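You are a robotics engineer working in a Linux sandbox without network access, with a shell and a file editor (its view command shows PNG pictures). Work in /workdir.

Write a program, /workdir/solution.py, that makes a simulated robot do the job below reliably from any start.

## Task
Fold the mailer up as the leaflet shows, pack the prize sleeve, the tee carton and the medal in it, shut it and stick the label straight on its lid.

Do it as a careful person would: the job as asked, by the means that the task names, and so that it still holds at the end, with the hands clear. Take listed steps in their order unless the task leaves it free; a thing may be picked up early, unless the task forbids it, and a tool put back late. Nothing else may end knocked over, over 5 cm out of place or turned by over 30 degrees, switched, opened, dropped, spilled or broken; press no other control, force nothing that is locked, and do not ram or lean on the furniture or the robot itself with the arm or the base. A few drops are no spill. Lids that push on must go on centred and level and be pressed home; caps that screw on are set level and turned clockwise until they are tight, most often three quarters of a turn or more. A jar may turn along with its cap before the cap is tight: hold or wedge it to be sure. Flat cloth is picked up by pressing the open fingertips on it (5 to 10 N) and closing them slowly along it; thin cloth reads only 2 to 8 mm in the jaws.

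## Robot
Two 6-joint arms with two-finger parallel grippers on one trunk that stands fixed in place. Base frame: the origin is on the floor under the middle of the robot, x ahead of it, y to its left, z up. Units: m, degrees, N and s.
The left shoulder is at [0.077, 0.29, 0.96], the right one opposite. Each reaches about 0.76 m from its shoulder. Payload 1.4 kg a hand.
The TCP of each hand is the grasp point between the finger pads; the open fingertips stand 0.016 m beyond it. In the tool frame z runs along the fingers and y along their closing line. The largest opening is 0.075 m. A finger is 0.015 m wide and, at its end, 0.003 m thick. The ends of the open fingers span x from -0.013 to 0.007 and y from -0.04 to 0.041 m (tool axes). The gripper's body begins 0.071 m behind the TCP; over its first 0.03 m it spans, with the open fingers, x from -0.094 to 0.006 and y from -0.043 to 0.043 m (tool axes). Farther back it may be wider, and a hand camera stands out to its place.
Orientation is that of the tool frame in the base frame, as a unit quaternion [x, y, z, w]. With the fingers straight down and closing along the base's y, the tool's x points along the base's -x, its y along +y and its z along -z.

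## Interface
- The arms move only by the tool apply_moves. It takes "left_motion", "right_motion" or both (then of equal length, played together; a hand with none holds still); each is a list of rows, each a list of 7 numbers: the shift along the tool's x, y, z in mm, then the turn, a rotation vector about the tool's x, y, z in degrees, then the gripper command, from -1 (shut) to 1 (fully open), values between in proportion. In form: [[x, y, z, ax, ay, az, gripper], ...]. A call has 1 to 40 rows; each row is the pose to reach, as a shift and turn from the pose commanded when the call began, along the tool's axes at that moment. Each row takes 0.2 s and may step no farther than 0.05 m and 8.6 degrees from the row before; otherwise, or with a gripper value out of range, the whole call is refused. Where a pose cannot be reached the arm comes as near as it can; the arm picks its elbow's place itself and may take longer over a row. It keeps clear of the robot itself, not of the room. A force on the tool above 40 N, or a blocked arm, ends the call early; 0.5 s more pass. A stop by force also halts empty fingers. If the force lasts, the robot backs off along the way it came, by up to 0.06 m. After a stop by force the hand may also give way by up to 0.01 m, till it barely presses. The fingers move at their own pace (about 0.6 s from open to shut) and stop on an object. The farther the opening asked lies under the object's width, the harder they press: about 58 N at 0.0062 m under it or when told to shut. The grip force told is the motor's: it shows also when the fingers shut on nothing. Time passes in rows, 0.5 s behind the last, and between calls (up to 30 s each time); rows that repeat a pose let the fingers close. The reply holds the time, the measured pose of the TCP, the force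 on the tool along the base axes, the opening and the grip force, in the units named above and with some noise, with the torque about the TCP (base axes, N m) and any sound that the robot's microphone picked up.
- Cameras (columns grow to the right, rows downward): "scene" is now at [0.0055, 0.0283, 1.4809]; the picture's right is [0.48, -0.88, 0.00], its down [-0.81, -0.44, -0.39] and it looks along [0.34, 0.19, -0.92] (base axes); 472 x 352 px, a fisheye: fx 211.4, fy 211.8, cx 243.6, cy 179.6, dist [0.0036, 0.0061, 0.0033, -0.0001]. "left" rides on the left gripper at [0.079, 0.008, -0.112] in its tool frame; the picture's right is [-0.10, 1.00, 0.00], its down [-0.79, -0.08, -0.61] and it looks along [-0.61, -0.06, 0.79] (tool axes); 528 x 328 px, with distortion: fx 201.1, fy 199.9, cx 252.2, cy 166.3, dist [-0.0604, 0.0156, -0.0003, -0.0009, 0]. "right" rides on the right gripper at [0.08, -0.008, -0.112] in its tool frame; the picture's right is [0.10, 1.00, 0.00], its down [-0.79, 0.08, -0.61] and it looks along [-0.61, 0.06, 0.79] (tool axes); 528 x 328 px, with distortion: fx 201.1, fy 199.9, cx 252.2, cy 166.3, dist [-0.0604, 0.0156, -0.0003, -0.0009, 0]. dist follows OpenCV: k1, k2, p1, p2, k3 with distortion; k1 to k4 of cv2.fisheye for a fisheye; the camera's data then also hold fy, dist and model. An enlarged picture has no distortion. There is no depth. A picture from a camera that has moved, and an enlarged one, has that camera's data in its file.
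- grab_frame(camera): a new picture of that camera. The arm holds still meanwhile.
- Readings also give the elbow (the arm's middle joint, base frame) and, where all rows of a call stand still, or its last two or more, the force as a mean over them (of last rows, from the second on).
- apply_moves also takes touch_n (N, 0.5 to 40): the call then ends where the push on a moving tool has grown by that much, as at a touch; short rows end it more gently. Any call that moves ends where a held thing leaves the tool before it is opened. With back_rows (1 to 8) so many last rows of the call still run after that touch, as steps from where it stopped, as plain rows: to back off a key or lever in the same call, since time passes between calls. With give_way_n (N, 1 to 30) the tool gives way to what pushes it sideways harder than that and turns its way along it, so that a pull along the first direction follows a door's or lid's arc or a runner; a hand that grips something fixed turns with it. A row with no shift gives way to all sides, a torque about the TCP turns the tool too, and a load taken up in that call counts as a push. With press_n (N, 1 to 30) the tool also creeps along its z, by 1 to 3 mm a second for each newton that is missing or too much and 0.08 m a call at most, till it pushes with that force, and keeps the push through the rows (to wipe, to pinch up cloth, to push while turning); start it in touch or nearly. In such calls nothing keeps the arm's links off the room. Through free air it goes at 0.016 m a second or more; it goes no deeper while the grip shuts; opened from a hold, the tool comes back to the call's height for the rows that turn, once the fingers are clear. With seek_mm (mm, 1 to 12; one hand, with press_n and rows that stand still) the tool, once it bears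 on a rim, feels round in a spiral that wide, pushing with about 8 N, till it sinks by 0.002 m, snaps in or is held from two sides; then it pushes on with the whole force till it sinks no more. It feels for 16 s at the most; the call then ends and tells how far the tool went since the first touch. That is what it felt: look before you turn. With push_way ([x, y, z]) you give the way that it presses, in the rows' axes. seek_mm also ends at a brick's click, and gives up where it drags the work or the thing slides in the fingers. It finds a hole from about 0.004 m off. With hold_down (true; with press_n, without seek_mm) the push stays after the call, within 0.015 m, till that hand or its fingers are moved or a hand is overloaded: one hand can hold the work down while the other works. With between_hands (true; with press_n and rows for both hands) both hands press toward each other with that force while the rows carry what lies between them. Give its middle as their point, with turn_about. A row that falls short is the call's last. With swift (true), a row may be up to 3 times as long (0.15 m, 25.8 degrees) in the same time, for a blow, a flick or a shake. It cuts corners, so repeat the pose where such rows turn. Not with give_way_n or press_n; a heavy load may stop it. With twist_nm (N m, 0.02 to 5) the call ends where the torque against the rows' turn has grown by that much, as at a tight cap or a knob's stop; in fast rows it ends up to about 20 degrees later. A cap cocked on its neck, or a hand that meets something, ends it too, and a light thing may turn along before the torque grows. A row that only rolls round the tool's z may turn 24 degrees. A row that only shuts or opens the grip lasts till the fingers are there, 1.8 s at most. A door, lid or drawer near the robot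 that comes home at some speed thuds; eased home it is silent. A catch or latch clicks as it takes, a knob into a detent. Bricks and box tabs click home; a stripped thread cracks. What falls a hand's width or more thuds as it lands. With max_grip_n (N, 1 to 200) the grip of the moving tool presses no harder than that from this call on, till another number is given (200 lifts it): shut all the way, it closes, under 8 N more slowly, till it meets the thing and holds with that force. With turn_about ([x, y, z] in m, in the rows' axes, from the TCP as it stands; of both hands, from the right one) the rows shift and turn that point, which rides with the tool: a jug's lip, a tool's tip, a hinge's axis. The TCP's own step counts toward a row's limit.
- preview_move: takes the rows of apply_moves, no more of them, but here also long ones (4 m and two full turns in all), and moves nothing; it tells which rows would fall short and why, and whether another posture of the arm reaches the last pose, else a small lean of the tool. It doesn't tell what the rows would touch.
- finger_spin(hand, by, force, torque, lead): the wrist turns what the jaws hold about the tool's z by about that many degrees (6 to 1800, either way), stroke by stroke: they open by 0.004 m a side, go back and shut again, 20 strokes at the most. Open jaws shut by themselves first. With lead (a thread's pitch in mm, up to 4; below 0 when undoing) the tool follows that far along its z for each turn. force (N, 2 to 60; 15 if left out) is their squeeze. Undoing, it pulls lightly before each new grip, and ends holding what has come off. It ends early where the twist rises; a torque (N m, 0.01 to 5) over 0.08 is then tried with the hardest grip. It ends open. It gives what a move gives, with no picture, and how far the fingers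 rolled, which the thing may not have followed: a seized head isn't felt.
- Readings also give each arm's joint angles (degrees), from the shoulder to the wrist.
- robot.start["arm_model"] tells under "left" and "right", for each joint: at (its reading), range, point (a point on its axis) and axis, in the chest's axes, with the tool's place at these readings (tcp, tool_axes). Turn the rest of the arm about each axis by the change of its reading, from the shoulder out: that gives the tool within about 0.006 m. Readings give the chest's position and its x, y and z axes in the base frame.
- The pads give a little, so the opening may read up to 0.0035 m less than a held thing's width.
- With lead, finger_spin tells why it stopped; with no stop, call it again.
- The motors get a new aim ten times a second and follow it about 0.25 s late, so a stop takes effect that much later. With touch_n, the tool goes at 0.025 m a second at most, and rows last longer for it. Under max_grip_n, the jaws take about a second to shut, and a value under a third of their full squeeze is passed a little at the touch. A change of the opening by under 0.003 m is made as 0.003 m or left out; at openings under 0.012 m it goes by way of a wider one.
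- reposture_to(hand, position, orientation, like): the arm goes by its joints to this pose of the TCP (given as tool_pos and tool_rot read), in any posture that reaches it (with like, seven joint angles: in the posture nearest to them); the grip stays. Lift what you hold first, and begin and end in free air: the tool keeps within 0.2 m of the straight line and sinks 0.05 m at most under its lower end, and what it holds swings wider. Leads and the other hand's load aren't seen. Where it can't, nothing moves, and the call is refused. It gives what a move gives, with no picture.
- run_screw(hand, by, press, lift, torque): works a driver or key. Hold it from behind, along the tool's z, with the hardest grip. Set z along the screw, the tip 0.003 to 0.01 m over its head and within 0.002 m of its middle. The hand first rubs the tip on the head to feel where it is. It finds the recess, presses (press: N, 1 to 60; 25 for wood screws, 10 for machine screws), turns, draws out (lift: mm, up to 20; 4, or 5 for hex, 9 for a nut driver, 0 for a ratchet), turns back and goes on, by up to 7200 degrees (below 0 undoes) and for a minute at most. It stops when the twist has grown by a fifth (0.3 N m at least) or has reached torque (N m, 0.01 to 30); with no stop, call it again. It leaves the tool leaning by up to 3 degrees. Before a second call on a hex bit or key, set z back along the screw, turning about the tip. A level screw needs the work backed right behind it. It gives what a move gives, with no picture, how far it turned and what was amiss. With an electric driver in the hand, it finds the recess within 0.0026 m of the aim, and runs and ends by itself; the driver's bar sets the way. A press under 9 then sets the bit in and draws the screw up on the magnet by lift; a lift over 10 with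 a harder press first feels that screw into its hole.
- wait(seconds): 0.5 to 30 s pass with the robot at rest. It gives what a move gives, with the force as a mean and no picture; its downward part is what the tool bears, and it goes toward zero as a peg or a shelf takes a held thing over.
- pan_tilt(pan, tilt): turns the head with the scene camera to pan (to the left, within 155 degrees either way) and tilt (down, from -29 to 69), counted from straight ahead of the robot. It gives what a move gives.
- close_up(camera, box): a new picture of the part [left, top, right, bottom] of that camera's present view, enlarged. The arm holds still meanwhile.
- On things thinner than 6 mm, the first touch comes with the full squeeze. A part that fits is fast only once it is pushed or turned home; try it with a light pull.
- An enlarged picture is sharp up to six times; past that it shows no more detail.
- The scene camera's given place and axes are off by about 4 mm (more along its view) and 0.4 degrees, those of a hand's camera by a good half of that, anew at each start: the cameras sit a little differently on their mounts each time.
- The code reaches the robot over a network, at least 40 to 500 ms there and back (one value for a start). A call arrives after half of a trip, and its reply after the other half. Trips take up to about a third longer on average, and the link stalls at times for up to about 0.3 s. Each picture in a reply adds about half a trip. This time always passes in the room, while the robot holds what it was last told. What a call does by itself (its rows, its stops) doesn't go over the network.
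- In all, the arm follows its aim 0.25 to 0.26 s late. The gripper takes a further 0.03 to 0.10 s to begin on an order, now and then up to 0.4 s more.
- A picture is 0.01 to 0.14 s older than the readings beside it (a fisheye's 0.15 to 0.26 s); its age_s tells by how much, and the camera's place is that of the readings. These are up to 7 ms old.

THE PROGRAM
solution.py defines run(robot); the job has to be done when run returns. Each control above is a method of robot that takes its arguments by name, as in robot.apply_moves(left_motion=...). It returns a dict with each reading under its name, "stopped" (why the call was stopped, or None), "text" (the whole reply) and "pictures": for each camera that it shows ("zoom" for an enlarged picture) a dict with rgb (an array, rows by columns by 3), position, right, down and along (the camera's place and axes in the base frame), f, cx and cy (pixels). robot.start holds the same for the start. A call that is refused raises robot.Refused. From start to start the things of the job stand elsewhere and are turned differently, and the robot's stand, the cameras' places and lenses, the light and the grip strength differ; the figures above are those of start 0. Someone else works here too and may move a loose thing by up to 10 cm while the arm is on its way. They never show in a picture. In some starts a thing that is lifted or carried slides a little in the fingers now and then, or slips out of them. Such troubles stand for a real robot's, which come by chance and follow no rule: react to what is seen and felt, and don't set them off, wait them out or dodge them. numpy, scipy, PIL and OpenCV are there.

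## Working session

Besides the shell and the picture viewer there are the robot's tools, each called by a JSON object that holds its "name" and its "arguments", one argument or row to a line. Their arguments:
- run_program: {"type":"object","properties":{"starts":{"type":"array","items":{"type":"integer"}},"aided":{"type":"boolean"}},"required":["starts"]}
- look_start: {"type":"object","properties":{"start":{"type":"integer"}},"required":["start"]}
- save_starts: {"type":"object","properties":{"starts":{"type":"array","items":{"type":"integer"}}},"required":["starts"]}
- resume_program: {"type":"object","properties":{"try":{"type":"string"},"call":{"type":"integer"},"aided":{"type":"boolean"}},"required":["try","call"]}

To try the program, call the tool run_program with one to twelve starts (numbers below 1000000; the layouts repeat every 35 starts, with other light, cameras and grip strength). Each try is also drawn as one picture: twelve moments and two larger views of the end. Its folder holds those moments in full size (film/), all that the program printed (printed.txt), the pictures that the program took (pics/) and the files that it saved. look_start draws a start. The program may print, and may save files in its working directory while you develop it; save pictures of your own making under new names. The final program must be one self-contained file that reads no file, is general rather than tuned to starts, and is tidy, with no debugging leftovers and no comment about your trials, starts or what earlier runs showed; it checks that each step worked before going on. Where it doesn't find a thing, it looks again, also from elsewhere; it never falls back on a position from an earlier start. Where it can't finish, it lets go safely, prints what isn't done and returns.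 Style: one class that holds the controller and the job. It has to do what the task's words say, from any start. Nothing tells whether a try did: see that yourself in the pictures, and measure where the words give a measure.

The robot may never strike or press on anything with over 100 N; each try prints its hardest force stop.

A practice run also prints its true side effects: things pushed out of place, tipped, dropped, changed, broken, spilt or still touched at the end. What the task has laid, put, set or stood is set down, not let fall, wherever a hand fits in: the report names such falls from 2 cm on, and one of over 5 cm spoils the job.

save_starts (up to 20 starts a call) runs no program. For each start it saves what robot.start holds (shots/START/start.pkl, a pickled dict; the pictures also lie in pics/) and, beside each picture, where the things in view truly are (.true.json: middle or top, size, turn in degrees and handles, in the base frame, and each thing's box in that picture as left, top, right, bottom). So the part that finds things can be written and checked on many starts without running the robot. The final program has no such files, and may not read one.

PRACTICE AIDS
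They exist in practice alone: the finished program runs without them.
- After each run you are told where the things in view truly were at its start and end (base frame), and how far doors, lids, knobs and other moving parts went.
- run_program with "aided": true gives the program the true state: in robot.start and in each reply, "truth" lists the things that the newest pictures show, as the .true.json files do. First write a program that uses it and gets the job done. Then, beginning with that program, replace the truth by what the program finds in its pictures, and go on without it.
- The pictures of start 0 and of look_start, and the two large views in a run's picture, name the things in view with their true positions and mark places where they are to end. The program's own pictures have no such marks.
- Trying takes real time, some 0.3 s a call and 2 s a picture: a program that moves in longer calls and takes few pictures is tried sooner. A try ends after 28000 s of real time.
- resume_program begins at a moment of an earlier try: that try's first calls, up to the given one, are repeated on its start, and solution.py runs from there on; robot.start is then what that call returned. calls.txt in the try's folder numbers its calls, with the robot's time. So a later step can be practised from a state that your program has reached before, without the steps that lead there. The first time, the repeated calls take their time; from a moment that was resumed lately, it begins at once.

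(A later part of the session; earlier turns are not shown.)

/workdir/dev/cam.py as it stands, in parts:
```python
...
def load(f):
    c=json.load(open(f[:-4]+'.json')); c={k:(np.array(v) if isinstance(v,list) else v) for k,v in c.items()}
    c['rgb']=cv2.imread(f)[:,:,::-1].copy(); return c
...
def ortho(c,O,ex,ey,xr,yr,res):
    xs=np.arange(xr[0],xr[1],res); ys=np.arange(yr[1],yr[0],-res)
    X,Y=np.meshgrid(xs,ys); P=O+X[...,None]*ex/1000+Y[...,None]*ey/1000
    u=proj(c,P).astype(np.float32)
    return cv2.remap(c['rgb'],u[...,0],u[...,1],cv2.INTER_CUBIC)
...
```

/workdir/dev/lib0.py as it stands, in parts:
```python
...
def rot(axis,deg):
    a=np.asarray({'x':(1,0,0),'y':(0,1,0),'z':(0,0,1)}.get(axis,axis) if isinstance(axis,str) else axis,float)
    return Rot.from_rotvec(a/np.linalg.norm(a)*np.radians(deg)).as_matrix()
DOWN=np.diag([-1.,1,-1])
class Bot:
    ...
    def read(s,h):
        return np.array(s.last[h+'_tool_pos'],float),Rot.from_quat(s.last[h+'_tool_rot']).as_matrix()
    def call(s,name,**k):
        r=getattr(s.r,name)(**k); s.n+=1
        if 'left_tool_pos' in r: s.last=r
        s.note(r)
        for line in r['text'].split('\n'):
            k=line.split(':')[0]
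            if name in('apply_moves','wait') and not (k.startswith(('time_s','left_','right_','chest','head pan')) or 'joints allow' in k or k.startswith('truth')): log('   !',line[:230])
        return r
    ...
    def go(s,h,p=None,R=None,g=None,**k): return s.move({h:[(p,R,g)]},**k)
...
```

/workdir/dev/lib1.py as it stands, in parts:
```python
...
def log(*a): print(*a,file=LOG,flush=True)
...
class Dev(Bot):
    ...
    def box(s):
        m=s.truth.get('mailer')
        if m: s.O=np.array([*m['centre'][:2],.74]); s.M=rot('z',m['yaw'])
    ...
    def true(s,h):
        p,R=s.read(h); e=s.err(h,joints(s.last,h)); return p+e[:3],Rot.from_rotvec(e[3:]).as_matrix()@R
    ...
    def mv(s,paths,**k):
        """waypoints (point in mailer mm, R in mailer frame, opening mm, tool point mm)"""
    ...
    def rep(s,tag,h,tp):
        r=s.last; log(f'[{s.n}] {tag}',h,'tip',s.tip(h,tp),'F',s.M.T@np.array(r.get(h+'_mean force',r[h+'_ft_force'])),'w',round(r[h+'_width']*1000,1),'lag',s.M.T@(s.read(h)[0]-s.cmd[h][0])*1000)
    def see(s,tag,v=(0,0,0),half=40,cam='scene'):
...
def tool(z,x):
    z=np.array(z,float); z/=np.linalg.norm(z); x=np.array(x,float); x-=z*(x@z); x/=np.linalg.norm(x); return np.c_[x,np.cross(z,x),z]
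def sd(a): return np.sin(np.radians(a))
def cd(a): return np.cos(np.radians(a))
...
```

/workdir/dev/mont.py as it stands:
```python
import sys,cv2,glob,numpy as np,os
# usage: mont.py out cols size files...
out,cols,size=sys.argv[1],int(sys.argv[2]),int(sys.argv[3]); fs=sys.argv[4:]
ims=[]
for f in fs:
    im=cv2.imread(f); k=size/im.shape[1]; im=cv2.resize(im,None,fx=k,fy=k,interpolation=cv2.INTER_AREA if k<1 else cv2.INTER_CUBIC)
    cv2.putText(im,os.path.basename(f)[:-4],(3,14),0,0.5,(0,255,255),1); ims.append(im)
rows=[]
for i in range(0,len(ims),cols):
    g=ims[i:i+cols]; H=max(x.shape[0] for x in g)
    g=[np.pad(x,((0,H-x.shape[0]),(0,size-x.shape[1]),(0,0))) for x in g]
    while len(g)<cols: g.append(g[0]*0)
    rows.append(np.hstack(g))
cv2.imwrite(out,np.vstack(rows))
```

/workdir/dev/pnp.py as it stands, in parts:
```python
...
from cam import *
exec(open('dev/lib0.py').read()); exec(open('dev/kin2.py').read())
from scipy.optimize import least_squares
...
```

```bash
cd /workdir/runs/016_start12; cat log.txt | sed 's/ [A-Za-z]*=-\?0//g'; python3 ../../dev/mont.py ../../t.png 6 280 v_*.png
```

```text
[5] closed left tip [-202.1   21.5   -4.3] F [-2.5 -1.2 12.3] w 66.8 lag [ 0.6  1.7 22.6]
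[6] see 1closed (array([-1., -0.,  2.]), -91.0, 0)
[7] a15 left tip [-197.4   23.1   11.7] F [-0.5 -2.8 11.3] w 44.5 lag [ 3.2  2.9 20.9]
[8] see 1a15 (array([-5. ,  0.9,  2. ]), -91.0, 0)
[9] a30 left tip [-191.6   22.3   16.1] F [-0.7 -3.   4.9] w 0.0 lag [2.4 2.1 8.8]
[10] see 1a30 (array([-16. ,   0.7,   2. ]), -91.0, 0)
[11] a45 left tip [-184.5   21.5   24.3] F [-1.1 -0.8  2.1] w 0.0 lag [-1.2  1.2  3. ]
[12] see 1a45 (array([-16. ,   0.7,   2. ]), -91.0, 0)
[14] see 1open (array([-14. ,  -0.2,   2. ]), -91.0, 0)
[16] see 1off (array([-11. ,  -0.2,   2. ]), -90.0, 0)
[19] closed left tip [-200.9   20.5   -4.9] F [-2.3 -1.4 12.4] w 70.3 lag [ 1.4  0.8 22.2]
[20] see 2closed (array([-1.,  0.,  2.]), -90.0, 0) Lt=1
[21] a15 left tip [-195.8   22.7   12.3] F [ 0.1 -1.  10.1] w 46.4 lag [ 4.4  2.5 20.7]
[22] see 2a15 (array([-5.,  1.,  2.]), -91.0, 0)
[23] a30 left tip [-193.3   21.8   17. ] F [ 0.1 -2.6  4.7] w 0.0 lag [-0.   1.6  7.7]
[24] see 2a30 (array([-18.,   0.,   2.]), -91.0, 0)
[25] a45 left tip [-183.5   19.6   25.6] F [-1.3 -1.2  0.8] w 0.0 lag [-1.4 -0.8  1.8]
[26] see 2a45 (array([-18.,   0.,   2.]), -91.0, 0)
[28] see 2open (array([-14.,   0.,   2.]), -90.0, 0)
[30] see 2off (array([-10.,  -1.,   2.]), -90.0, 0)
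[33] closed left tip [-192.2   21.6   -2.9] F [-0.5 -0.7 12.1] w 66.0 lag [ 0.4  1.8 23.3]
[34] see 3closed (array([0., 0., 2.]), -90.0, 0)
[35] a15 left tip [-183.8   23.    10.1] F [-0.2 -2.8  9.5] w 39.1 lag [ 6.3  2.8 20.1]
[36] see 3a15 (array([-5.,  1.,  2.]), -90.0, 0)
[37] a30 left tip [-180.7   22.4   16.4] F [ 0.4 -0.7  2.2] w 0.0 lag [3.  2.3 9.7]
[38] see 3a30 (array([-19.,   1.,   2.]), -91.0, 0)
[39] a45 left tip [-174.3   22.    24.6] F [-2.1 -0.4  0.8] w 0.0 lag [-1.1  1.8  3.9]
[40] see 3a45 (array([-20.,   0.,   2.]), -91.0, 0)
[42] see 3open (array([-19.,   0.,   2.]), -91.0, 0)
[44] see 3off (array([-16.,   0.,   2.]), -90.0, 0)
[46] see end (array([0., 0., 2.]), -90.0, 0)
```

View /workdir/t.png

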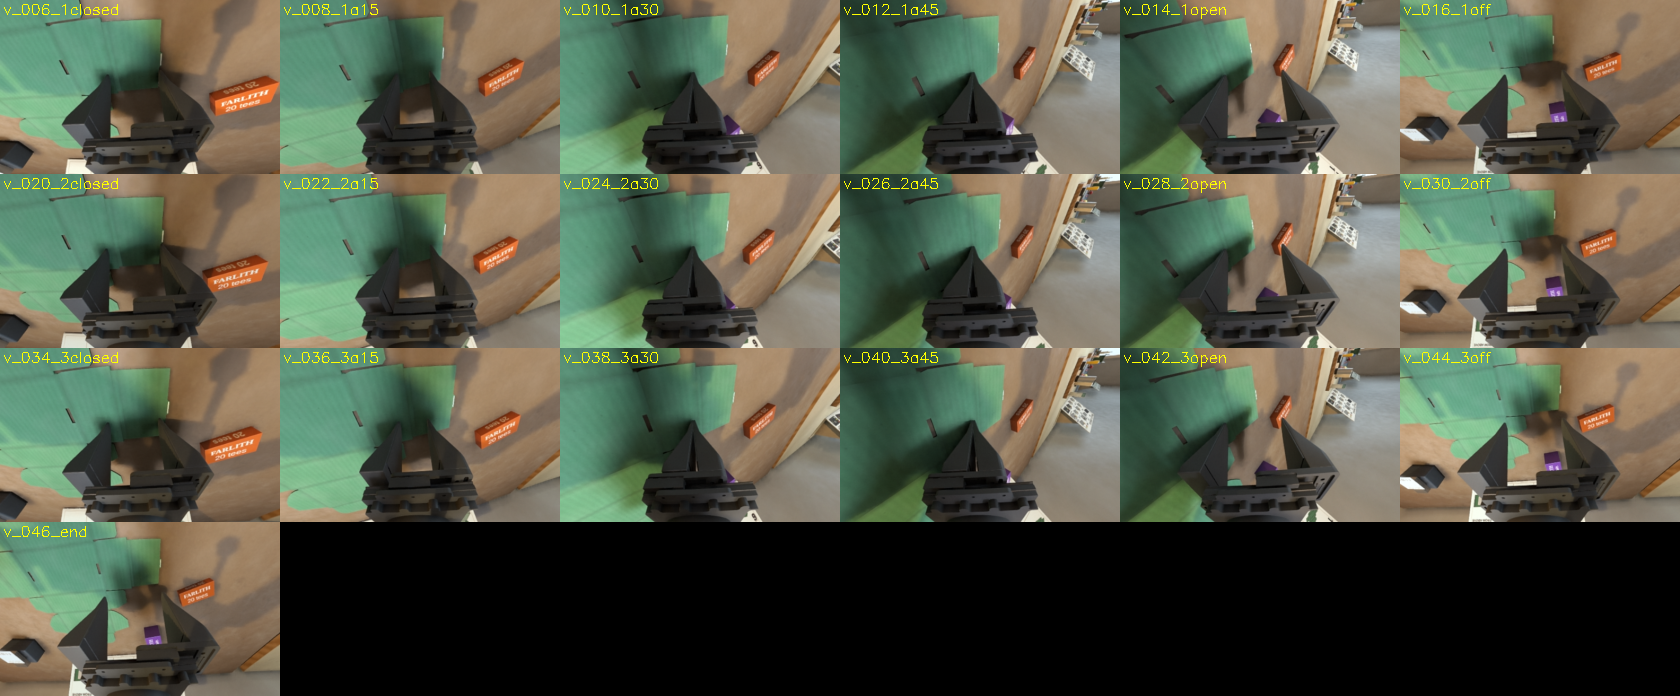

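```bash
cd /workdir; cat > dev/e10.py <<'E'
def pinch(b,h,H,out,E,cam,top,tag,dz=-36,f=12,cl=14,lev=-1):
    H=np.array([*H,0.]); out=np.array([*out,0.]); up=np.array([0,0,1.]); cam=np.array([*cam,0.])
    Rf=lambda a: tool(out*sd(a)-up*cd(a),cam)
    sg=1 if Rf(0)[:,1]@out>0 else -1
    A=lambda w:(0,-sg*w/2,16); B=lambda w:(0,sg*w/2,16)
    E=H+out*E
    b.mv({h:[(E+up*90,Rf(-4),75,B(75)),(E+up*10,Rf(-4),75,B(75))]},hold=2)
    a0=E-out*75
    b.mv({h:[(E+up*dz,Rf(-4),75,B(75)),(a0+up*dz,Rf(lev),75,A(75))]},hold=1,step=0.008,turn=1,max_grip_n=200)
    b.rep('level',h,B(75)); b.rep('     ',h,A(75)); log('   torque',b.M.T@np.array(b.last[h+'_wrist_torque'])*100)
    w=75-cl; a0=a0+out*(75-w)/2
    b.mv({h:[(a0+up*dz,Rf(lev),w,A(w))]},hold=3,step=0.002); b.rep('closed',h,B(w)); b.rep('      ',h,A(w))
    r=b.call('apply_moves',**{h+'_motion':[[0,0,0,0,0,0,-1]]*3},max_grip_n=f); b.grip[h]=-1
    w=r[h+'_width']*1000; b.rep('closed',h,B(w)); b.see(tag+'closed',cam=h)
    for a in range(15,top+1,15):
        b.mv({h:[(a0+up*dz,Rf(a),0,A(w))]},hold=1,turn=2.5);  b.rep(f'a{a}',h,B(w)); b.see(tag+f'a{a}',cam=h)
    b.mv({h:[(a0+up*dz,Rf(a),75,A(75))]},hold=4); b.see(tag+'open',cam=h)
    b.mv({h:[(a0+up*60,Rf(a),75,A(75)),(a0+up*100,Rf(0),75,A(75))]},hold=1); b.see(tag+'off',cam=h); b.box()
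def run(robot):
    b=Dev(robot)
    b.call('pan_tilt',pan=0,tilt=60)
    b.go('left',(0.3,0.3,0.95))
    pinch(b,'left',(-147,20),(-1,0),62,(0,-1),45,'1',lev=0)
    pinch(b,'left',(-147,20),(-1,0),62,(0,-1),45,'2',lev=2)
    pinch(b,'left',(-147,20),(-1,0),60,(0,-1),60,'3',lev=1)
    b.call('wait',seconds=30); b.see('end',cam='left')
E
dev/mk e10
```

```text
(no output)
```

{"name": "run_program", "arguments": {
  "starts": [12],
  "aided": true
}}

```text
start 12: the program ran to its end; ended at 115 s after 51 calls; force stops 0; side effects: none; picture: runs/017_start12/film.png
truly, at the start (base frame, m): mailer middle [0.384, 0.056, 0.741], turned -91.0 degrees; prize sleeve middle [0.609, 0.286, 0.761], turned -170.0 degrees; mailer inside top [0.388, 0.056, 0.743], turned -91.0 degrees; tee carton middle [0.455, 0.383, 0.749], turned 111.0 degrees; medal middle [0.355, -0.209, 0.749], turned -172.0 degrees; label middle [0.602, -0.17, 0.804], turned -97.0 degrees; mailer right front ear middle [0.307, -0.044, 0.741], turned to -0.0 degrees (shut 90.0, open 0.0); mailer right outer wall middle [0.383, -0.056, 0.741], turned to -0.0 degrees (shut 90.0, open 0.0); mailer right wall top middle [0.383, -0.088, 0.741], turned to -0.0 degrees (shut 90.0, open 0.0); mailer front wall middle [0.307, 0.057, 0.741], turned to 0.0 degrees (shut 90.0, open 0.0); mailer right inner wall middle [0.382, -0.119, 0.741], turned to -0.0 degrees (shut 90.0, open 0.0); mailer right back ear middle [0.459, -0.046, 0.741], turned to 0.0 degrees (shut 90.0, open 0.0); mailer left front ear middle [0.309, 0.158, 0.741], turned to -0.0 degrees (shut 90.0, open 0.0); mailer back wall middle [0.462, 0.055, 0.741], turned to -0.0 degrees (shut 90.0, open 0.0); mailer left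 outer wall middle [0.385, 0.168, 0.741], turned to -0.0 degrees (shut 90.0, open 0.0); mailer right lid wing middle [0.537, -0.038, 0.741], turned to 0.0 degrees (shut 90.0, open 0.0)
truly, at the end (base frame, m): mailer middle [0.369, 0.064, 0.742], turned -97.0 degrees; prize sleeve middle [0.609, 0.286, 0.761], turned -170.0 degrees; mailer inside top [0.373, 0.064, 0.743], turned -97.0 degrees; tee carton middle [0.455, 0.383, 0.749], turned 111.0 degrees; medal middle [0.355, -0.209, 0.749], turned -172.0 degrees; mailer left inner wall middle [0.388, 0.214, 0.771], turned to 60.7 degrees (shut 90.0, open 0.0); mailer left wall top middle [0.387, 0.207, 0.743], turned to 19.8 degrees (shut 90.0, open 0.0); mailer left outer wall middle [0.383, 0.175, 0.742], turned to -0.0 degrees (shut 90.0, open 0.0); mailer left front ear middle [0.306, 0.175, 0.742], turned to 0.0 degrees (shut 90.0, open 0.0); mailer left lid wing middle [0.533, 0.136, 0.742], turned to 0.1 degrees (shut 90.0, open 0.0); mailer back wall middle [0.446, 0.054, 0.742], turned to -0.0 degrees (shut 90.0, open 0.0); mailer front wall middle [0.292, 0.074, 0.742], turned to 0.0 degrees (shut 90.0, open 0.0); mailer lid middle [0.521, 0.045, 0.742], turned to 0.0 degrees (shut 90.0, open 0.0); mailer right front ear middle [0.28, -0.026, 0.742], turned to 0.0 degrees (shut 90.0, open 0.0); mailer right wall top middle [0.35, -0.078, 0.742], turned to -0.0 degrees (shut 90.0, open 0.0); mailer right outer wall middle [0.354, -0.047, 0.742], turned to 0.0 degrees (shut 90.0, open 0.0)
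truly, parts that move: mailer right front ear turns from 90 (shut) to 0 (open) degrees: -0 at the start, -0 to -0 on the way, 0 at the end; mailer right outer wall turns from 90 (shut) to 0 (open) degrees: -0 at the start, -0 to 0.1 on the way, 0 at the end; mailer right wall top turns from 90 (shut) to 0 (open) degrees: -0 at the start, -0 to -0 on the way, -0 at the end; mailer front wall turns from 90 (shut) to 0 (open) degrees: 0 at the start, 0 to 0 on the way, 0 at the end; mailer right inner wall turns from 90 (shut) to 0 (open) degrees: -0 at the start, -0 to -0 on the way, -0 at the end; mailer right back ear turns from 90 (shut) to 0 (open) degrees: 0 at the start, 0 to 0 on the way, 0 at the end; mailer left front ear turns from 90 (shut) to 0 (open) degrees: -0 at the start, -0 to -0 on the way, 0 at the end; mailer back wall turns from 90 (shut) to 0 (open) degrees: -0 at the start, -0 to 0.2 on the way, -0 at the end
```

```bash
cd /workdir/runs/017_start12; cat log.txt | sed 's/ [A-Za-z]*=-\?0//g'; python3 ../../dev/mont.py ../../t.png 6 280 v_*.png
```

```text
[4] level left tip [-210.6   21.6   -5.6] F [-5.  -0.1 17.9] w 74.7 lag [-1.9  2.  31.7]
[4]       left tip [-135.6   21.8   -3.2] F [-5.  -0.1 17.9] w 74.7 lag [-1.9  2.  31.7]
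   torque [ -8.7 -73.2  -2. ]
[5] closed left tip [-200.8   21.6   -5.1] F [-3.  -1.5 16.2] w 63.1 lag [ 0.9  1.9 31.9]
[5]        left tip [-139.8   21.6   -3.3] F [-3.  -1.5 16.2] w 63.1 lag [ 0.9  1.9 31.9]
[6] closed left tip [-201.9   21.6   -5.1] F [-3.  -1.2 16.4] w 63.0 lag [ 0.8  1.9 31.9]
[7] see 1closed (array([-1., -0.,  2.]), -91.0, 0) Lt=1
[8] a15 left tip [-199.9   21.8   12.3] F [-0.7 -1.9 15.9] w 62.4 lag [ 2.   2.  32.8]
[9] see 1a15 (array([-1., -0.,  2.]), -91.0, 0) Li=10 Lt=9
[10] a30 left tip [-196.6   23.7   28.4] F [-0.2 -2.6 12.2] w 50.8 lag [-1.   2.9 32.3]
[11] see 1a30 (array([ 1., -2.,  2.]), -92.0, 0) Li=33 Lt=1
[12] a45 left tip [-187.2   24.2   41.7] F [ 0.5 -1.5 10.1] w 50.3 lag [-2.   3.  32.1]
[13] see 1a45 (array([ 0.1, -4. ,  2. ]), -93.0, 0) Li=48 Lt=1
[15] see 1open (array([ 0.1, -4. ,  2. ]), -93.0, 0) Li=20
[17] see 1off (array([ 0.1, -5. ,  2. ]), -92.0, 0) Li=20
[19] level left tip [-207.7   20.4   -3.9] F [-3.2 -2.  18. ] w 74.8 lag [ 0.8  0.8 31.4]
[19]       left tip [-132.7   20.3   -3.2] F [-3.2 -2.  18. ] w 74.8 lag [ 0.8  0.8 31.4]
   torque [  0.3 -67.   -4. ]
[20] closed left tip [-196.8   20.4   -3.7] F [-1.7 -1.3 16.5] w 62.2 lag [ 4.7  0.8 31.7]
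[20]        left tip [-135.8   20.2   -3.1] F [-1.7 -1.3 16.5] w 62.2 lag [ 4.7  0.8 31.7]
[21] closed left tip [-197.4   20.4   -3.7] F [-1.6 -1.  16.7] w 62.2 lag [ 4.7  0.8 31.7]
[22] see 2closed (array([0., 0., 2.]), -92.0, 0) Li=21
[23] a15 left tip [-198.7   21.9   11.4] F [-0.1 -4.1 16.2] w 49.0 lag [ 2.4  1.9 31.9]
[24] see 2a15 (array([3. , 1.1, 2. ]), -93.0, 0) Li=37
[25] a30 left tip [-193.5   22.8   27.1] F [ 1.7 -1.3 13.8] w 48.3 lag [ 1.4  2.2 31.7]
[26] see 2a30 (array([ 2. , -0.9,  2. ]), -93.0, 0) Li=54
[27] a45 left tip [-184.4   23.3   44.4] F [3.5 1.8 9.7] w 39.3 lag [ 0.2  1.8 35.2]
[28] see 2a45 (array([-1.8, -5.1,  2. ]), -95.0, 0) Li=76
[30] see 2open (array([-0.9, -4. ,  2. ]), -95.0, 0) Li=36
[32] see 2off (array([-0.9, -4. ,  2. ]), -95.0, 0) Li=36
[34] level left tip [-206.2   21.9   -4.9] F [-3.6 -1.  18.2] w 74.8 lag [ 0.4  1.9 31.3]
[34]       left tip [-131.2   21.5   -3.4] F [-3.6 -1.  18.2] w 74.8 lag [ 0.4  1.9 31.3]
   torque [  0.8 -78.2   0. ]
[35] closed left tip [-193.2   21.8   -5.7] F [-1.4 -1.6 15.3] w 60.7 lag [ 6.1  2.  31.1]
[35]        left tip [-132.2   21.5   -3.2] F [-1.4 -1.6 15.3] w 60.7 lag [ 6.1  2.  31.1]
[36] closed left tip [-154.4   22.8   -4.4] F [ 1.1 -0.7 15.3] w 13.9 lag [20.7  3.3 31.7]
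[37] see 3closed (array([-4.2,  1.6,  2. ]), -94.0, 0) Li=75 Lt=11
[38] a15 left tip [-152.5   23.     0.8] F [ 0.7 -1.3 14.5] w 4.6 lag [ 0.   3.1 33.3]
[39] see 3a15 (array([-1.2,  1.9,  2. ]), -94.0, 0) Li=73 Lt=34
[40] a30 left tip [-152.3   23.3    4.1] F [ 1.8 -1.1 11.9] w 4.6 lag [-0.9  3.  32.8]
[41] see 3a30 (array([-1.9, -1.2,  2. ]), -95.0, 0) Li=86 Lt=37
[42] a45 left tip [-152.    23.     6.4] F [ 0.3 -0.8  8.2] w 2.7 lag [-2.9  2.6 31.9]
[43] see 3a45 (array([-3.5, -5.3,  2. ]), -97.0, 0) Li=108 Lt=31
LIMIT left [ 34.5  88.7  40.   93.5 138.   48.3]
[44] a60 left tip [-150.7   24.5    8.9] F [-0.6 -2.7 10.1] w 2.5 lag [-4.8  3.7 32.4]
[45] see 3a60 (array([-4.6, -4.4,  2. ]), -98.0, 0) Li=109 Lt=42
LIMIT left [ 32.8  80.3  51.1  89.4 139.1  46.3]
[47] see 3open (array([-5.6, -4.5,  2. ]), -99.0, 0) Li=61 Lt=20
LIMIT left [ 32.9  67.4  54.3  99.  139.1  46.4]
   ! left hand out of reach, approached as far as the arm can: row 3 (row 3: joint 4 at its end (1 is at the shoulder); short by 0.022 m and 0.0 degrees)
[49] see 3off (array([-6.5, -6.6,  2. ]), -97.0, 0) Li=61 Lt=20
[51] see end (array([0., 0., 2.]), -97.0, 0) Li=61 Lt=20
```

```bash
cd /workdir; sed -n '28,38p' runs/017_start12/calls.txt | cut -c1-150; cat > dev/e11.py <<'E'
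def run(robot):
    b=Dev(robot); h='left'
    R=b.read(h)[1]; p=b.read(h)[0]-[0,0,0.031]; b.cmd[h]=(p,R)
    g=lambda w,n=6,**k: b.call('apply_moves',left_motion=[[0,0,0,0,0,0,w/37.5-1]]*n,**k)
    g(30,max_grip_n=200); b.see('c',cam=h); g(75); b.see('o',cam=h)
    g(30); b.see('c',cam=h); b.call('wait',seconds=5); b.see('c5',cam=h); g(75); b.see('o',cam=h)
    g(30); b.see('c',cam=h); b.call('wait',seconds=30); b.see('c30',cam=h); g(75); b.see('o',cam=h)
    for i in range(4): g(30); g(75)
    b.see('o x4',cam=h)
    b.call('wait',seconds=30);b.see('o30',cam=h)
E
dev/mk e11
```

```text
28 51.2 s grab_frame
29 53.0 s apply_moves
30 53.1 s grab_frame
31 56.3 s apply_moves
32 56.4 s grab_frame
33 58.4 s apply_moves
34 61.7 s apply_moves
35 63.1 s apply_moves
36 69.2 s apply_moves
37 69.4 s grab_frame
38 71.5 s apply_moves
```

{"name": "resume_program", "arguments": {
  "try": "017_start12",
  "call": 35,
  "aided": true
}}

```text
start 12: the program ran to its end; ended at 163 s after 27 calls; force stops 0; side effects: none; picture: runs/018_start12/film.png
truly, at the start (base frame, m): mailer middle [0.384, 0.056, 0.741], turned -91.0 degrees; prize sleeve middle [0.609, 0.286, 0.761], turned -170.0 degrees; mailer inside top [0.388, 0.056, 0.743], turned -91.0 degrees; tee carton middle [0.455, 0.383, 0.749], turned 111.0 degrees; medal middle [0.355, -0.209, 0.749], turned -172.0 degrees; label middle [0.602, -0.17, 0.804], turned -97.0 degrees; mailer right front ear middle [0.307, -0.044, 0.741], turned to -0.0 degrees (shut 90.0, open 0.0); mailer right outer wall middle [0.383, -0.056, 0.741], turned to -0.0 degrees (shut 90.0, open 0.0); mailer right wall top middle [0.383, -0.088, 0.741], turned to -0.0 degrees (shut 90.0, open 0.0); mailer front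 wall middle [0.307, 0.057, 0.741], turned to 0.0 degrees (shut 90.0, open 0.0); mailer right inner wall middle [0.382, -0.119, 0.741], turned to -0.0 degrees (shut 90.0, open 0.0); mailer right back ear middle [0.459, -0.046, 0.741], turned to 0.0 degrees (shut 90.0, open 0.0); mailer left front ear middle [0.309, 0.158, 0.741], turned to -0.0 degrees (shut 90.0, open 0.0); mailer back wall middle [0.462, 0.055, 0.741], turned to -0.0 degrees (shut 90.0, open 0.0); mailer left outer wall middle [0.385, 0.168, 0.741], turned to -0.0 degrees (shut 90.0, open 0.0); mailer right lid wing middle [0.537, -0.038, 0.741], turned to 0.0 degrees (shut 90.0, open 0.0)
truly, at the end (base frame, m): mailer middle [0.379, 0.057, 0.742], turned -95.0 degrees; mailer inside top [0.383, 0.057, 0.743], turned -95.0 degrees; tee carton middle [0.455, 0.383, 0.749], turned 111.0 degrees; medal middle [0.355, -0.209, 0.749], turned -172.0 degrees; label middle [0.602, -0.17, 0.804], turned -97.0 degrees; mailer left inner wall middle [0.394, 0.226, 0.759], turned to 36.0 degrees (shut 90.0, open 0.0); mailer left wall top middle [0.392, 0.2, 0.742], turned to 1.2 degrees (shut 90.0, open 0.0); mailer left outer wall middle [0.389, 0.169, 0.742], turned to 0.2 degrees (shut 90.0, open 0.0); mailer left back ear middle [0.464, 0.151, 0.742], turned to 0.1 degrees (shut 90.0, open 0.0); mailer left front ear middle [0.312, 0.164, 0.742], turned to 0.0 degrees (shut 90.0, open 0.0); mailer left lid wing middle [0.54, 0.136, 0.742], turned to 0.0 degrees (shut 90.0, open 0.0); mailer back wall middle [0.457, 0.05, 0.742], turned to -0.0 degrees (shut 90.0, open 0.0); mailer front wall middle [0.302, 0.064, 0.742], turned to 0.1 degrees (shut 90.0, open 0.0); mailer lid middle [0.532, 0.044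, 0.742], turned to 0.0 degrees (shut 90.0, open 0.0); mailer right front ear middle [0.295, -0.037, 0.742], turned to 0.0 degrees (shut 90.0, open 0.0); mailer right outer wall middle [0.37, -0.055, 0.742], turned to 0.0 degrees (shut 90.0, open 0.0)
truly, parts that move: mailer right front ear turns from 90 (shut) to 0 (open) degrees: -0 at the start, -0 to -0 on the way, 0 at the end; mailer right outer wall turns from 90 (shut) to 0 (open) degrees: -0 at the start, -0 to 0.1 on the way, 0 at the end; mailer right wall top turns from 90 (shut) to 0 (open) degrees: -0 at the start, -0 to -0 on the way, 0 at the end; mailer front wall turns from 90 (shut) to 0 (open) degrees: 0 at the start, 0 to 0.1 on the way, 0.1 at the end; mailer right inner wall turns from 90 (shut) to 0 (open) degrees: -0 at the start, -0 to -0 on the way, -0 at the end; mailer right back ear turns from 90 (shut) to 0 (open) degrees: 0 at the start, 0 to 0 on the way, 0 at the end; mailer left front ear turns from 90 (shut) to 0 (open) degrees: -0 at the start, -0 to -0 on the way, 0 at the end; mailer back wall turns from 90 (shut) to 0 (open) degrees: -0 at the start, -0 to -0 on the way, -0 at the end
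```

```bash
cd /workdir/runs; ls -d 018*; cat 018*/log.txt | sed 's/ [A-Za-z]*=-\?0//g'
```

```text
018_start12
[2] see c (array([-1.1,  0.9,  2. ]), -95.0, 0) Li=57 Lt=4
[4] see o (array([-0.1,  1. ,  2. ]), -95.0, 0) Li=36 Lt=2
[6] see c (array([-0.1,  1. ,  2. ]), -95.0, 0) Li=55
[8] see c5 (array([-0.1,  1. ,  2. ]), -95.0, 0) Li=55
[10] see o (array([0.9, 1.1, 2. ]), -95.0, 0) Li=36
[12] see c (array([-2.2,  1.8,  2. ]), -95.0, 0) Li=56
[14] see c30 (array([-2.2,  1.8,  2. ]), -95.0, 0) Li=55
[16] see o (array([-0.2,  2. ,  2. ]), -95.0, 0) Li=36
   ! stopped in row 2 (left hand): the held thing left the tool; the commanded pose is now the measured one
[25] see o x4 (array([-0.3,  4. ,  2. ]), -95.0, 0) Li=36 Lt=1
[27] see o30 (array([-0.3,  4. ,  2. ]), -95.0, 0) Li=36 Lt=1
```

```bash
cd /workdir; cat survey.py | head -30; cat > dev/lay.py <<'E'
import sys,json,glob; sys.path.insert(0,'dev')
from cam import *
exec(open('dev/lib0.py').read())
HALF=[(0,-106),(80,-106),(99.5,-102.5),(124,-88),(124,-52),(140.3,-50.3),(201,-43.3),(201,43.3),(140.3,50.3),(124,52),(124,88),(99.5,102.5),(72,106),(119,148),(119,177),(72,194),(66.5,228),(43,251.5),(0,251.5)]
OUT=np.array(HALF+[(-x,y) for x,y in HALF[::-1]])/1000
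ims=[]; S=250
for s in range(35):
    T={}
    for f in glob.glob(f'shots/{s}/pics/*.true.json'):
        d=json.load(open(f)); d=d if isinstance(d,list) else d.get('things',d)
        for t in d: T[t['name']]=t
    c=load(f'shots/{s}/pics/000_scene.png')
    im=ortho(c,np.array([0,0,.74]),np.array([0,-1.,0]),np.array([1.,0,0]),(-500,500),(0,900),1000/S)[:,:,::-1].copy()
    px=lambda P:np.int32(np.c_[(0.5-P[:,1])*S,(0.9-P[:,0])*S]*8)
    for n,col in (('mailer',(0,255,0)),('prize sleeve',(255,0,255)),('tee carton',(0,128,255)),('medal',(255,128,0)),('label',(255,255,255))):
        if n not in T: continue
        t=T[n]; R=rot('z',t['yaw'])[:2,:2]; o=np.array(t['centre'][:2])
        P=OUT if n=='mailer' else np.array([(-1,-1),(1,-1),(1,1),(-1,1)])*np.array(t['size'][:2])/2
        cv2.polylines(im,[px(P@R.T+o)],True,col,1,cv2.LINE_AA,3)
    for y in (.3,-.3): cv2.circle(im,tuple(px(np.array([[.06,y]]))[0]),int(.5*S*8),(0,255,255),1,cv2.LINE_AA,3)
    cv2.putText(im,str(s),(2,14),0,.5,(0,0,255),2); ims.append(im)
cv2.imwrite('t.png',np.vstack([np.hstack(ims[i:i+7]) for i in range(0,35,7)]))
E
python3 dev/lay.py
```

```text
import json,glob,pickle,numpy as np,cv2
ims=[]
for s in range(35):
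    T={}
    for c in ('scene','left','right'):
        for t in json.load(open(f'shots/{s}/pics/000_{c}.true.json'))['things']: T[t['name']]=t
    st=pickle.load(open(f'shots/{s}/start.pkl','rb'))
    line=f'{s:2d} '
    for n in ('mailer','prize sleeve','tee carton','medal','label'):
        t=T.get(n)
        line+= f"| {n[:5]} {t['centre']} {[int(x*1000) for x in t['size']]} {t['yaw']:.0f} " if t else f'| {n} -- '
    print(line)
    print('     other:',[n for n in T if not n.startswith('mailer') and n not in('prize sleeve','tee carton','medal','label')], T.get('mailer inside',{}).get('size'), st['left_tool_pos'],st['right_tool_pos'],st['head pan, tilt'])
    ims.append(st['pictures']['scene']['rgb'])
for k in range(0,35,12):
    g=ims[k:k+12]
    while len(g)<12: g.append(g[0]*0)
    cv2.imwrite(f'ov{k}.png',np.vstack([np.hstack(g[i:i+4]) for i in (0,4,8)])[:,:,::-1])
```

View /workdir/t.png

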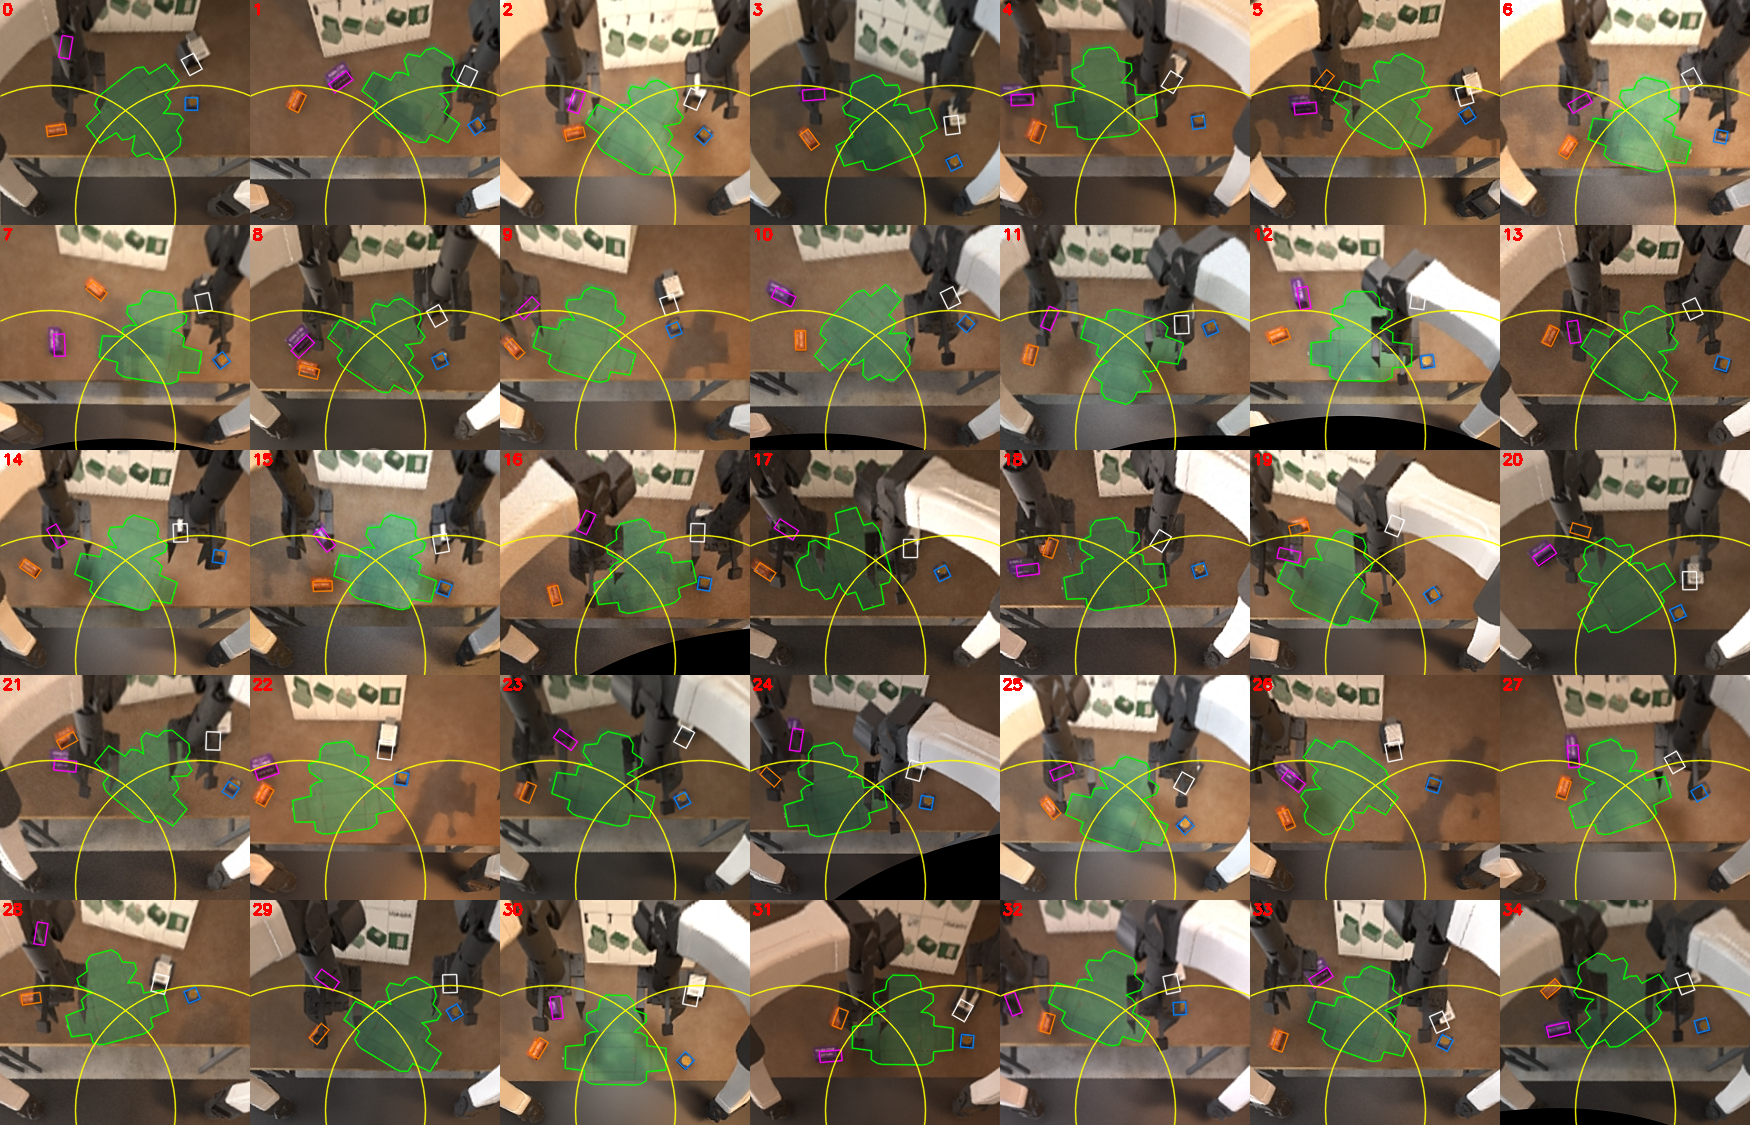

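```bash
cd /workdir; cat >> dev/lib1.py <<'E'
UP=np.array([0,0,1.])
def pinch(b,h,E,out,cam,top,tag,dz=-36,f=12,cl=14,lev=0,every=15):
    E=np.array([*E,0.]); out=np.array([*out,0.]); cam=np.array([*cam,0.])
    Rf=lambda a: tool(out*sd(a)-UP*cd(a),cam)
    sg=1 if Rf(0)[:,1]@out>0 else -1
    A=lambda w:(0,-sg*w/2,16); B=lambda w:(0,sg*w/2,16)
    b.mv({h:[(E+UP*90,Rf(-4),75,B(75)),(E+UP*10,Rf(-4),75,B(75))]},hold=2)
    a0=E-out*75
    b.mv({h:[(E+UP*dz,Rf(-4),75,B(75)),(a0+UP*dz,Rf(lev),75,A(75))]},hold=1,step=0.008,turn=1,max_grip_n=200)
    b.rep('level',h,B(75)); b.rep('     ',h,A(75)); log('   torque',b.M.T@np.array(b.last[h+'_wrist_torque'])*100); b.see(tag+'level',cam=h)
    w=75-cl; a0=a0+out*(75-w)/2
    b.mv({h:[(a0+UP*dz,Rf(lev),w,A(w))]},hold=3,step=0.002)
    r=b.call('apply_moves',**{h+'_motion':[[0,0,0,0,0,0,-1]]*2},max_grip_n=f); b.grip[h]=-1
    w=r[h+'_width']*1000; b.rep('closed',h,B(w))
    for a in range(every,top+1,every):
        b.mv({h:[(a0+UP*dz,Rf(a),0,A(w))]},hold=1,turn=2.5);  b.rep(f'a{a}',h,B(w)); b.see(tag+f'a{a}',cam=h)
    b.mv({h:[(a0+UP*dz,Rf(a),75,A(75))]},hold=4)
    b.mv({h:[(a0+UP*40-out*20,Rf(a),75,A(75)),(a0+UP*110-out*30,Rf(a/2),75,A(75))]},hold=1); b.see(tag+'off',cam=h); b.box()
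E
cat > dev/e12.py <<'E'
def run(robot):
    b=Dev(robot)
    b.call('pan_tilt',pan=0,tilt=60)
    b.go('right',(0.25,-0.42,1.0)); b.go('left',(0.3,0.3,0.95))
    pinch(b,'left',(-87,108),(0,1),(-1,0),60,'1',lev=-1,cl=10,f=10)
    b.go('left',(0.25,0.42,1.0),DOWN); b.see('end',(0,50,0),50)
E
dev/mk e12
```

```text
(no output)
```

{"name": "run_program", "arguments": {
  "starts": [12],
  "aided": true
}}

```text
start 12: the program ran to its end; ended at 40 s after 22 calls; force stops 0; side effects: none; picture: runs/019_start12/film.png
truly, at the start (base frame, m): mailer middle [0.384, 0.056, 0.741], turned -91.0 degrees; prize sleeve middle [0.609, 0.286, 0.761], turned -170.0 degrees; mailer inside top [0.388, 0.056, 0.743], turned -91.0 degrees; tee carton middle [0.455, 0.383, 0.749], turned 111.0 degrees; medal middle [0.355, -0.209, 0.749], turned -172.0 degrees; label middle [0.602, -0.17, 0.804], turned -97.0 degrees; mailer right front ear middle [0.307, -0.044, 0.741], turned to -0.0 degrees (shut 90.0, open 0.0); mailer right outer wall middle [0.383, -0.056, 0.741], turned to -0.0 degrees (shut 90.0, open 0.0); mailer right wall top middle [0.383, -0.088, 0.741], turned to -0.0 degrees (shut 90.0, open 0.0); mailer front wall middle [0.307, 0.057, 0.741], turned to 0.0 degrees (shut 90.0, open 0.0); mailer right inner wall middle [0.382, -0.119, 0.741], turned to -0.0 degrees (shut 90.0, open 0.0); mailer right back ear middle [0.459, -0.046, 0.741], turned to 0.0 degrees (shut 90.0, open 0.0); mailer left front ear middle [0.309, 0.158, 0.741], turned to -0.0 degrees (shut 90.0, open 0.0); mailer back wall middle [0.462, 0.055, 0.741], turned to -0.0 degrees (shut 90.0, open 0.0); mailer left outer wall middle [0.385, 0.168, 0.741], turned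 to -0.0 degrees (shut 90.0, open 0.0); mailer right lid wing middle [0.537, -0.038, 0.741], turned to 0.0 degrees (shut 90.0, open 0.0)
truly, at the end (base frame, m): mailer middle [0.403, 0.055, 0.742], turned -88.0 degrees; prize sleeve middle [0.609, 0.286, 0.761], turned -170.0 degrees; mailer inside top [0.407, 0.055, 0.743], turned -88.0 degrees; tee carton middle [0.455, 0.383, 0.749], turned 111.0 degrees; medal middle [0.355, -0.209, 0.749], turned -172.0 degrees; label middle [0.602, -0.17, 0.804], turned -97.0 degrees; mailer left inner wall middle [0.398, 0.229, 0.742], turned to 0.0 degrees (shut 90.0, open 0.0); mailer left wall top middle [0.399, 0.198, 0.742], turned to 0.0 degrees (shut 90.0, open 0.0); mailer left front ear middle [0.324, 0.154, 0.742], turned to 0.1 degrees (shut 90.0, open 0.0); mailer left outer wall middle [0.4, 0.167, 0.742], turned to 0.0 degrees (shut 90.0, open 0.0); mailer right inner wall middle [0.408, -0.12, 0.742], turned to 0.0 degrees (shut 90.0, open 0.0); mailer left back ear middle [0.476, 0.158, 0.742], turned to 0.4 degrees (shut 90.0, open 0.0); mailer right wall top middle [0.407, -0.089, 0.741], turned to 0.0 degrees (shut 90.0, open 0.0)
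truly, parts that move: mailer right front ear turns from 90 (shut) to 0 (open) degrees: -0 at the start, -0 to -0 on the way, -0 at the end; mailer right outer wall turns from 90 (shut) to 0 (open) degrees: -0 at the start, -0 to -0 on the way, -0 at the end; mailer right wall top turns from 90 (shut) to 0 (open) degrees: -0 at the start, -0 to -0 on the way, 0 at the end; mailer front wall turns from 90 (shut) to 0 (open) degrees: 0 at the start, 0 to 0.1 on the way, 0.1 at the end; mailer right inner wall turns from 90 (shut) to 0 (open) degrees: -0 at the start, -0 to -0 on the way, 0 at the end; mailer right back ear turns from 90 (shut) to 0 (open) degrees: 0 at the start, 0 to 0 on the way, 0 at the end; mailer left front ear turns from 90 (shut) to 0 (open) degrees: -0 at the start, -0 to 0.1 on the way, 0.1 at the end; mailer back wall turns from 90 (shut) to 0 (open) degrees: -0 at the start, -0 to 0.9 on the way, -0 at the end
```

```bash
cd /workdir; cat > dev/lg <<'E'
#!/bin/bash
# usage: lg cols width [glob]  : log and montage of the newest run
d=$(ls -d /workdir/runs/* | tail -1); cd $d; sed 's/ [A-Za-z]*=-\?[01]\b//g; s/array//' log.txt
[ -n "$1" ] && python3 /workdir/dev/mont.py /workdir/t.png $1 $2 ${3:-v_*.png}
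E
chmod +x dev/lg; dev/lg 4 400
```

```text
[5] level left tip [-88.3 109.5  -3.8] F [ 0.5  1.7 14.5] w 74.8 lag [-0.9  1.5 33.5]
[5]       left tip [-88.1  34.5  -2.7] F [ 0.5  1.7 14.5] w 74.8 lag [-0.9  1.5 33.5]
   torque [-66.9  -5.2   2. ]
[6] see 1level (([0., 0., 2.]), -91.0, 0)
[8] closed left tip [-88.  104.2  -4.2] F [-0.1 -0.3 12.1] w 66.3 lag [-0.5  0.6 33.1]
[9] a15 left tip [-86.7 100.   13.1] F [ 1.4 -2.8 16.3] w 50.3 lag [ 0.6 -1.8 32.1]
[10] see 1a15 (([-0.1,  4. ,  2. ]), -91.0, 0)
[11] a30 left tip [-83.4 109.3  22.3] F [-0.9 -4.6  9.4] w 13.7 lag [ 3.9 14.6 22.5]
[12] see 1a30 (([ 0.5, 31. ,  2. ]), -93.0, 0)
[13] a45 left tip [-82.2  95.5  25.8] F [-0.9  0.3  2. ] w 0.0 lag [ 5.4 11.6 13.3]
[14] see 1a45 (([ 0.5, 29. ,  2. ]), -92.0, 0)
[15] a60 left tip [-84.5  76.5  31.6] F [-0.5 -0.3  0.5] w 0.0 lag [3.2 6.3 9.2]
[16] see 1a60 (([ 0.5, 26. ,  1. ]), -91.0, 0)
[19] see 1off (([ 0.7, 19. ,  2. ]), -88.0, 0)
[22] see end (([0., 0., 2.]), -88.0, 0)
```

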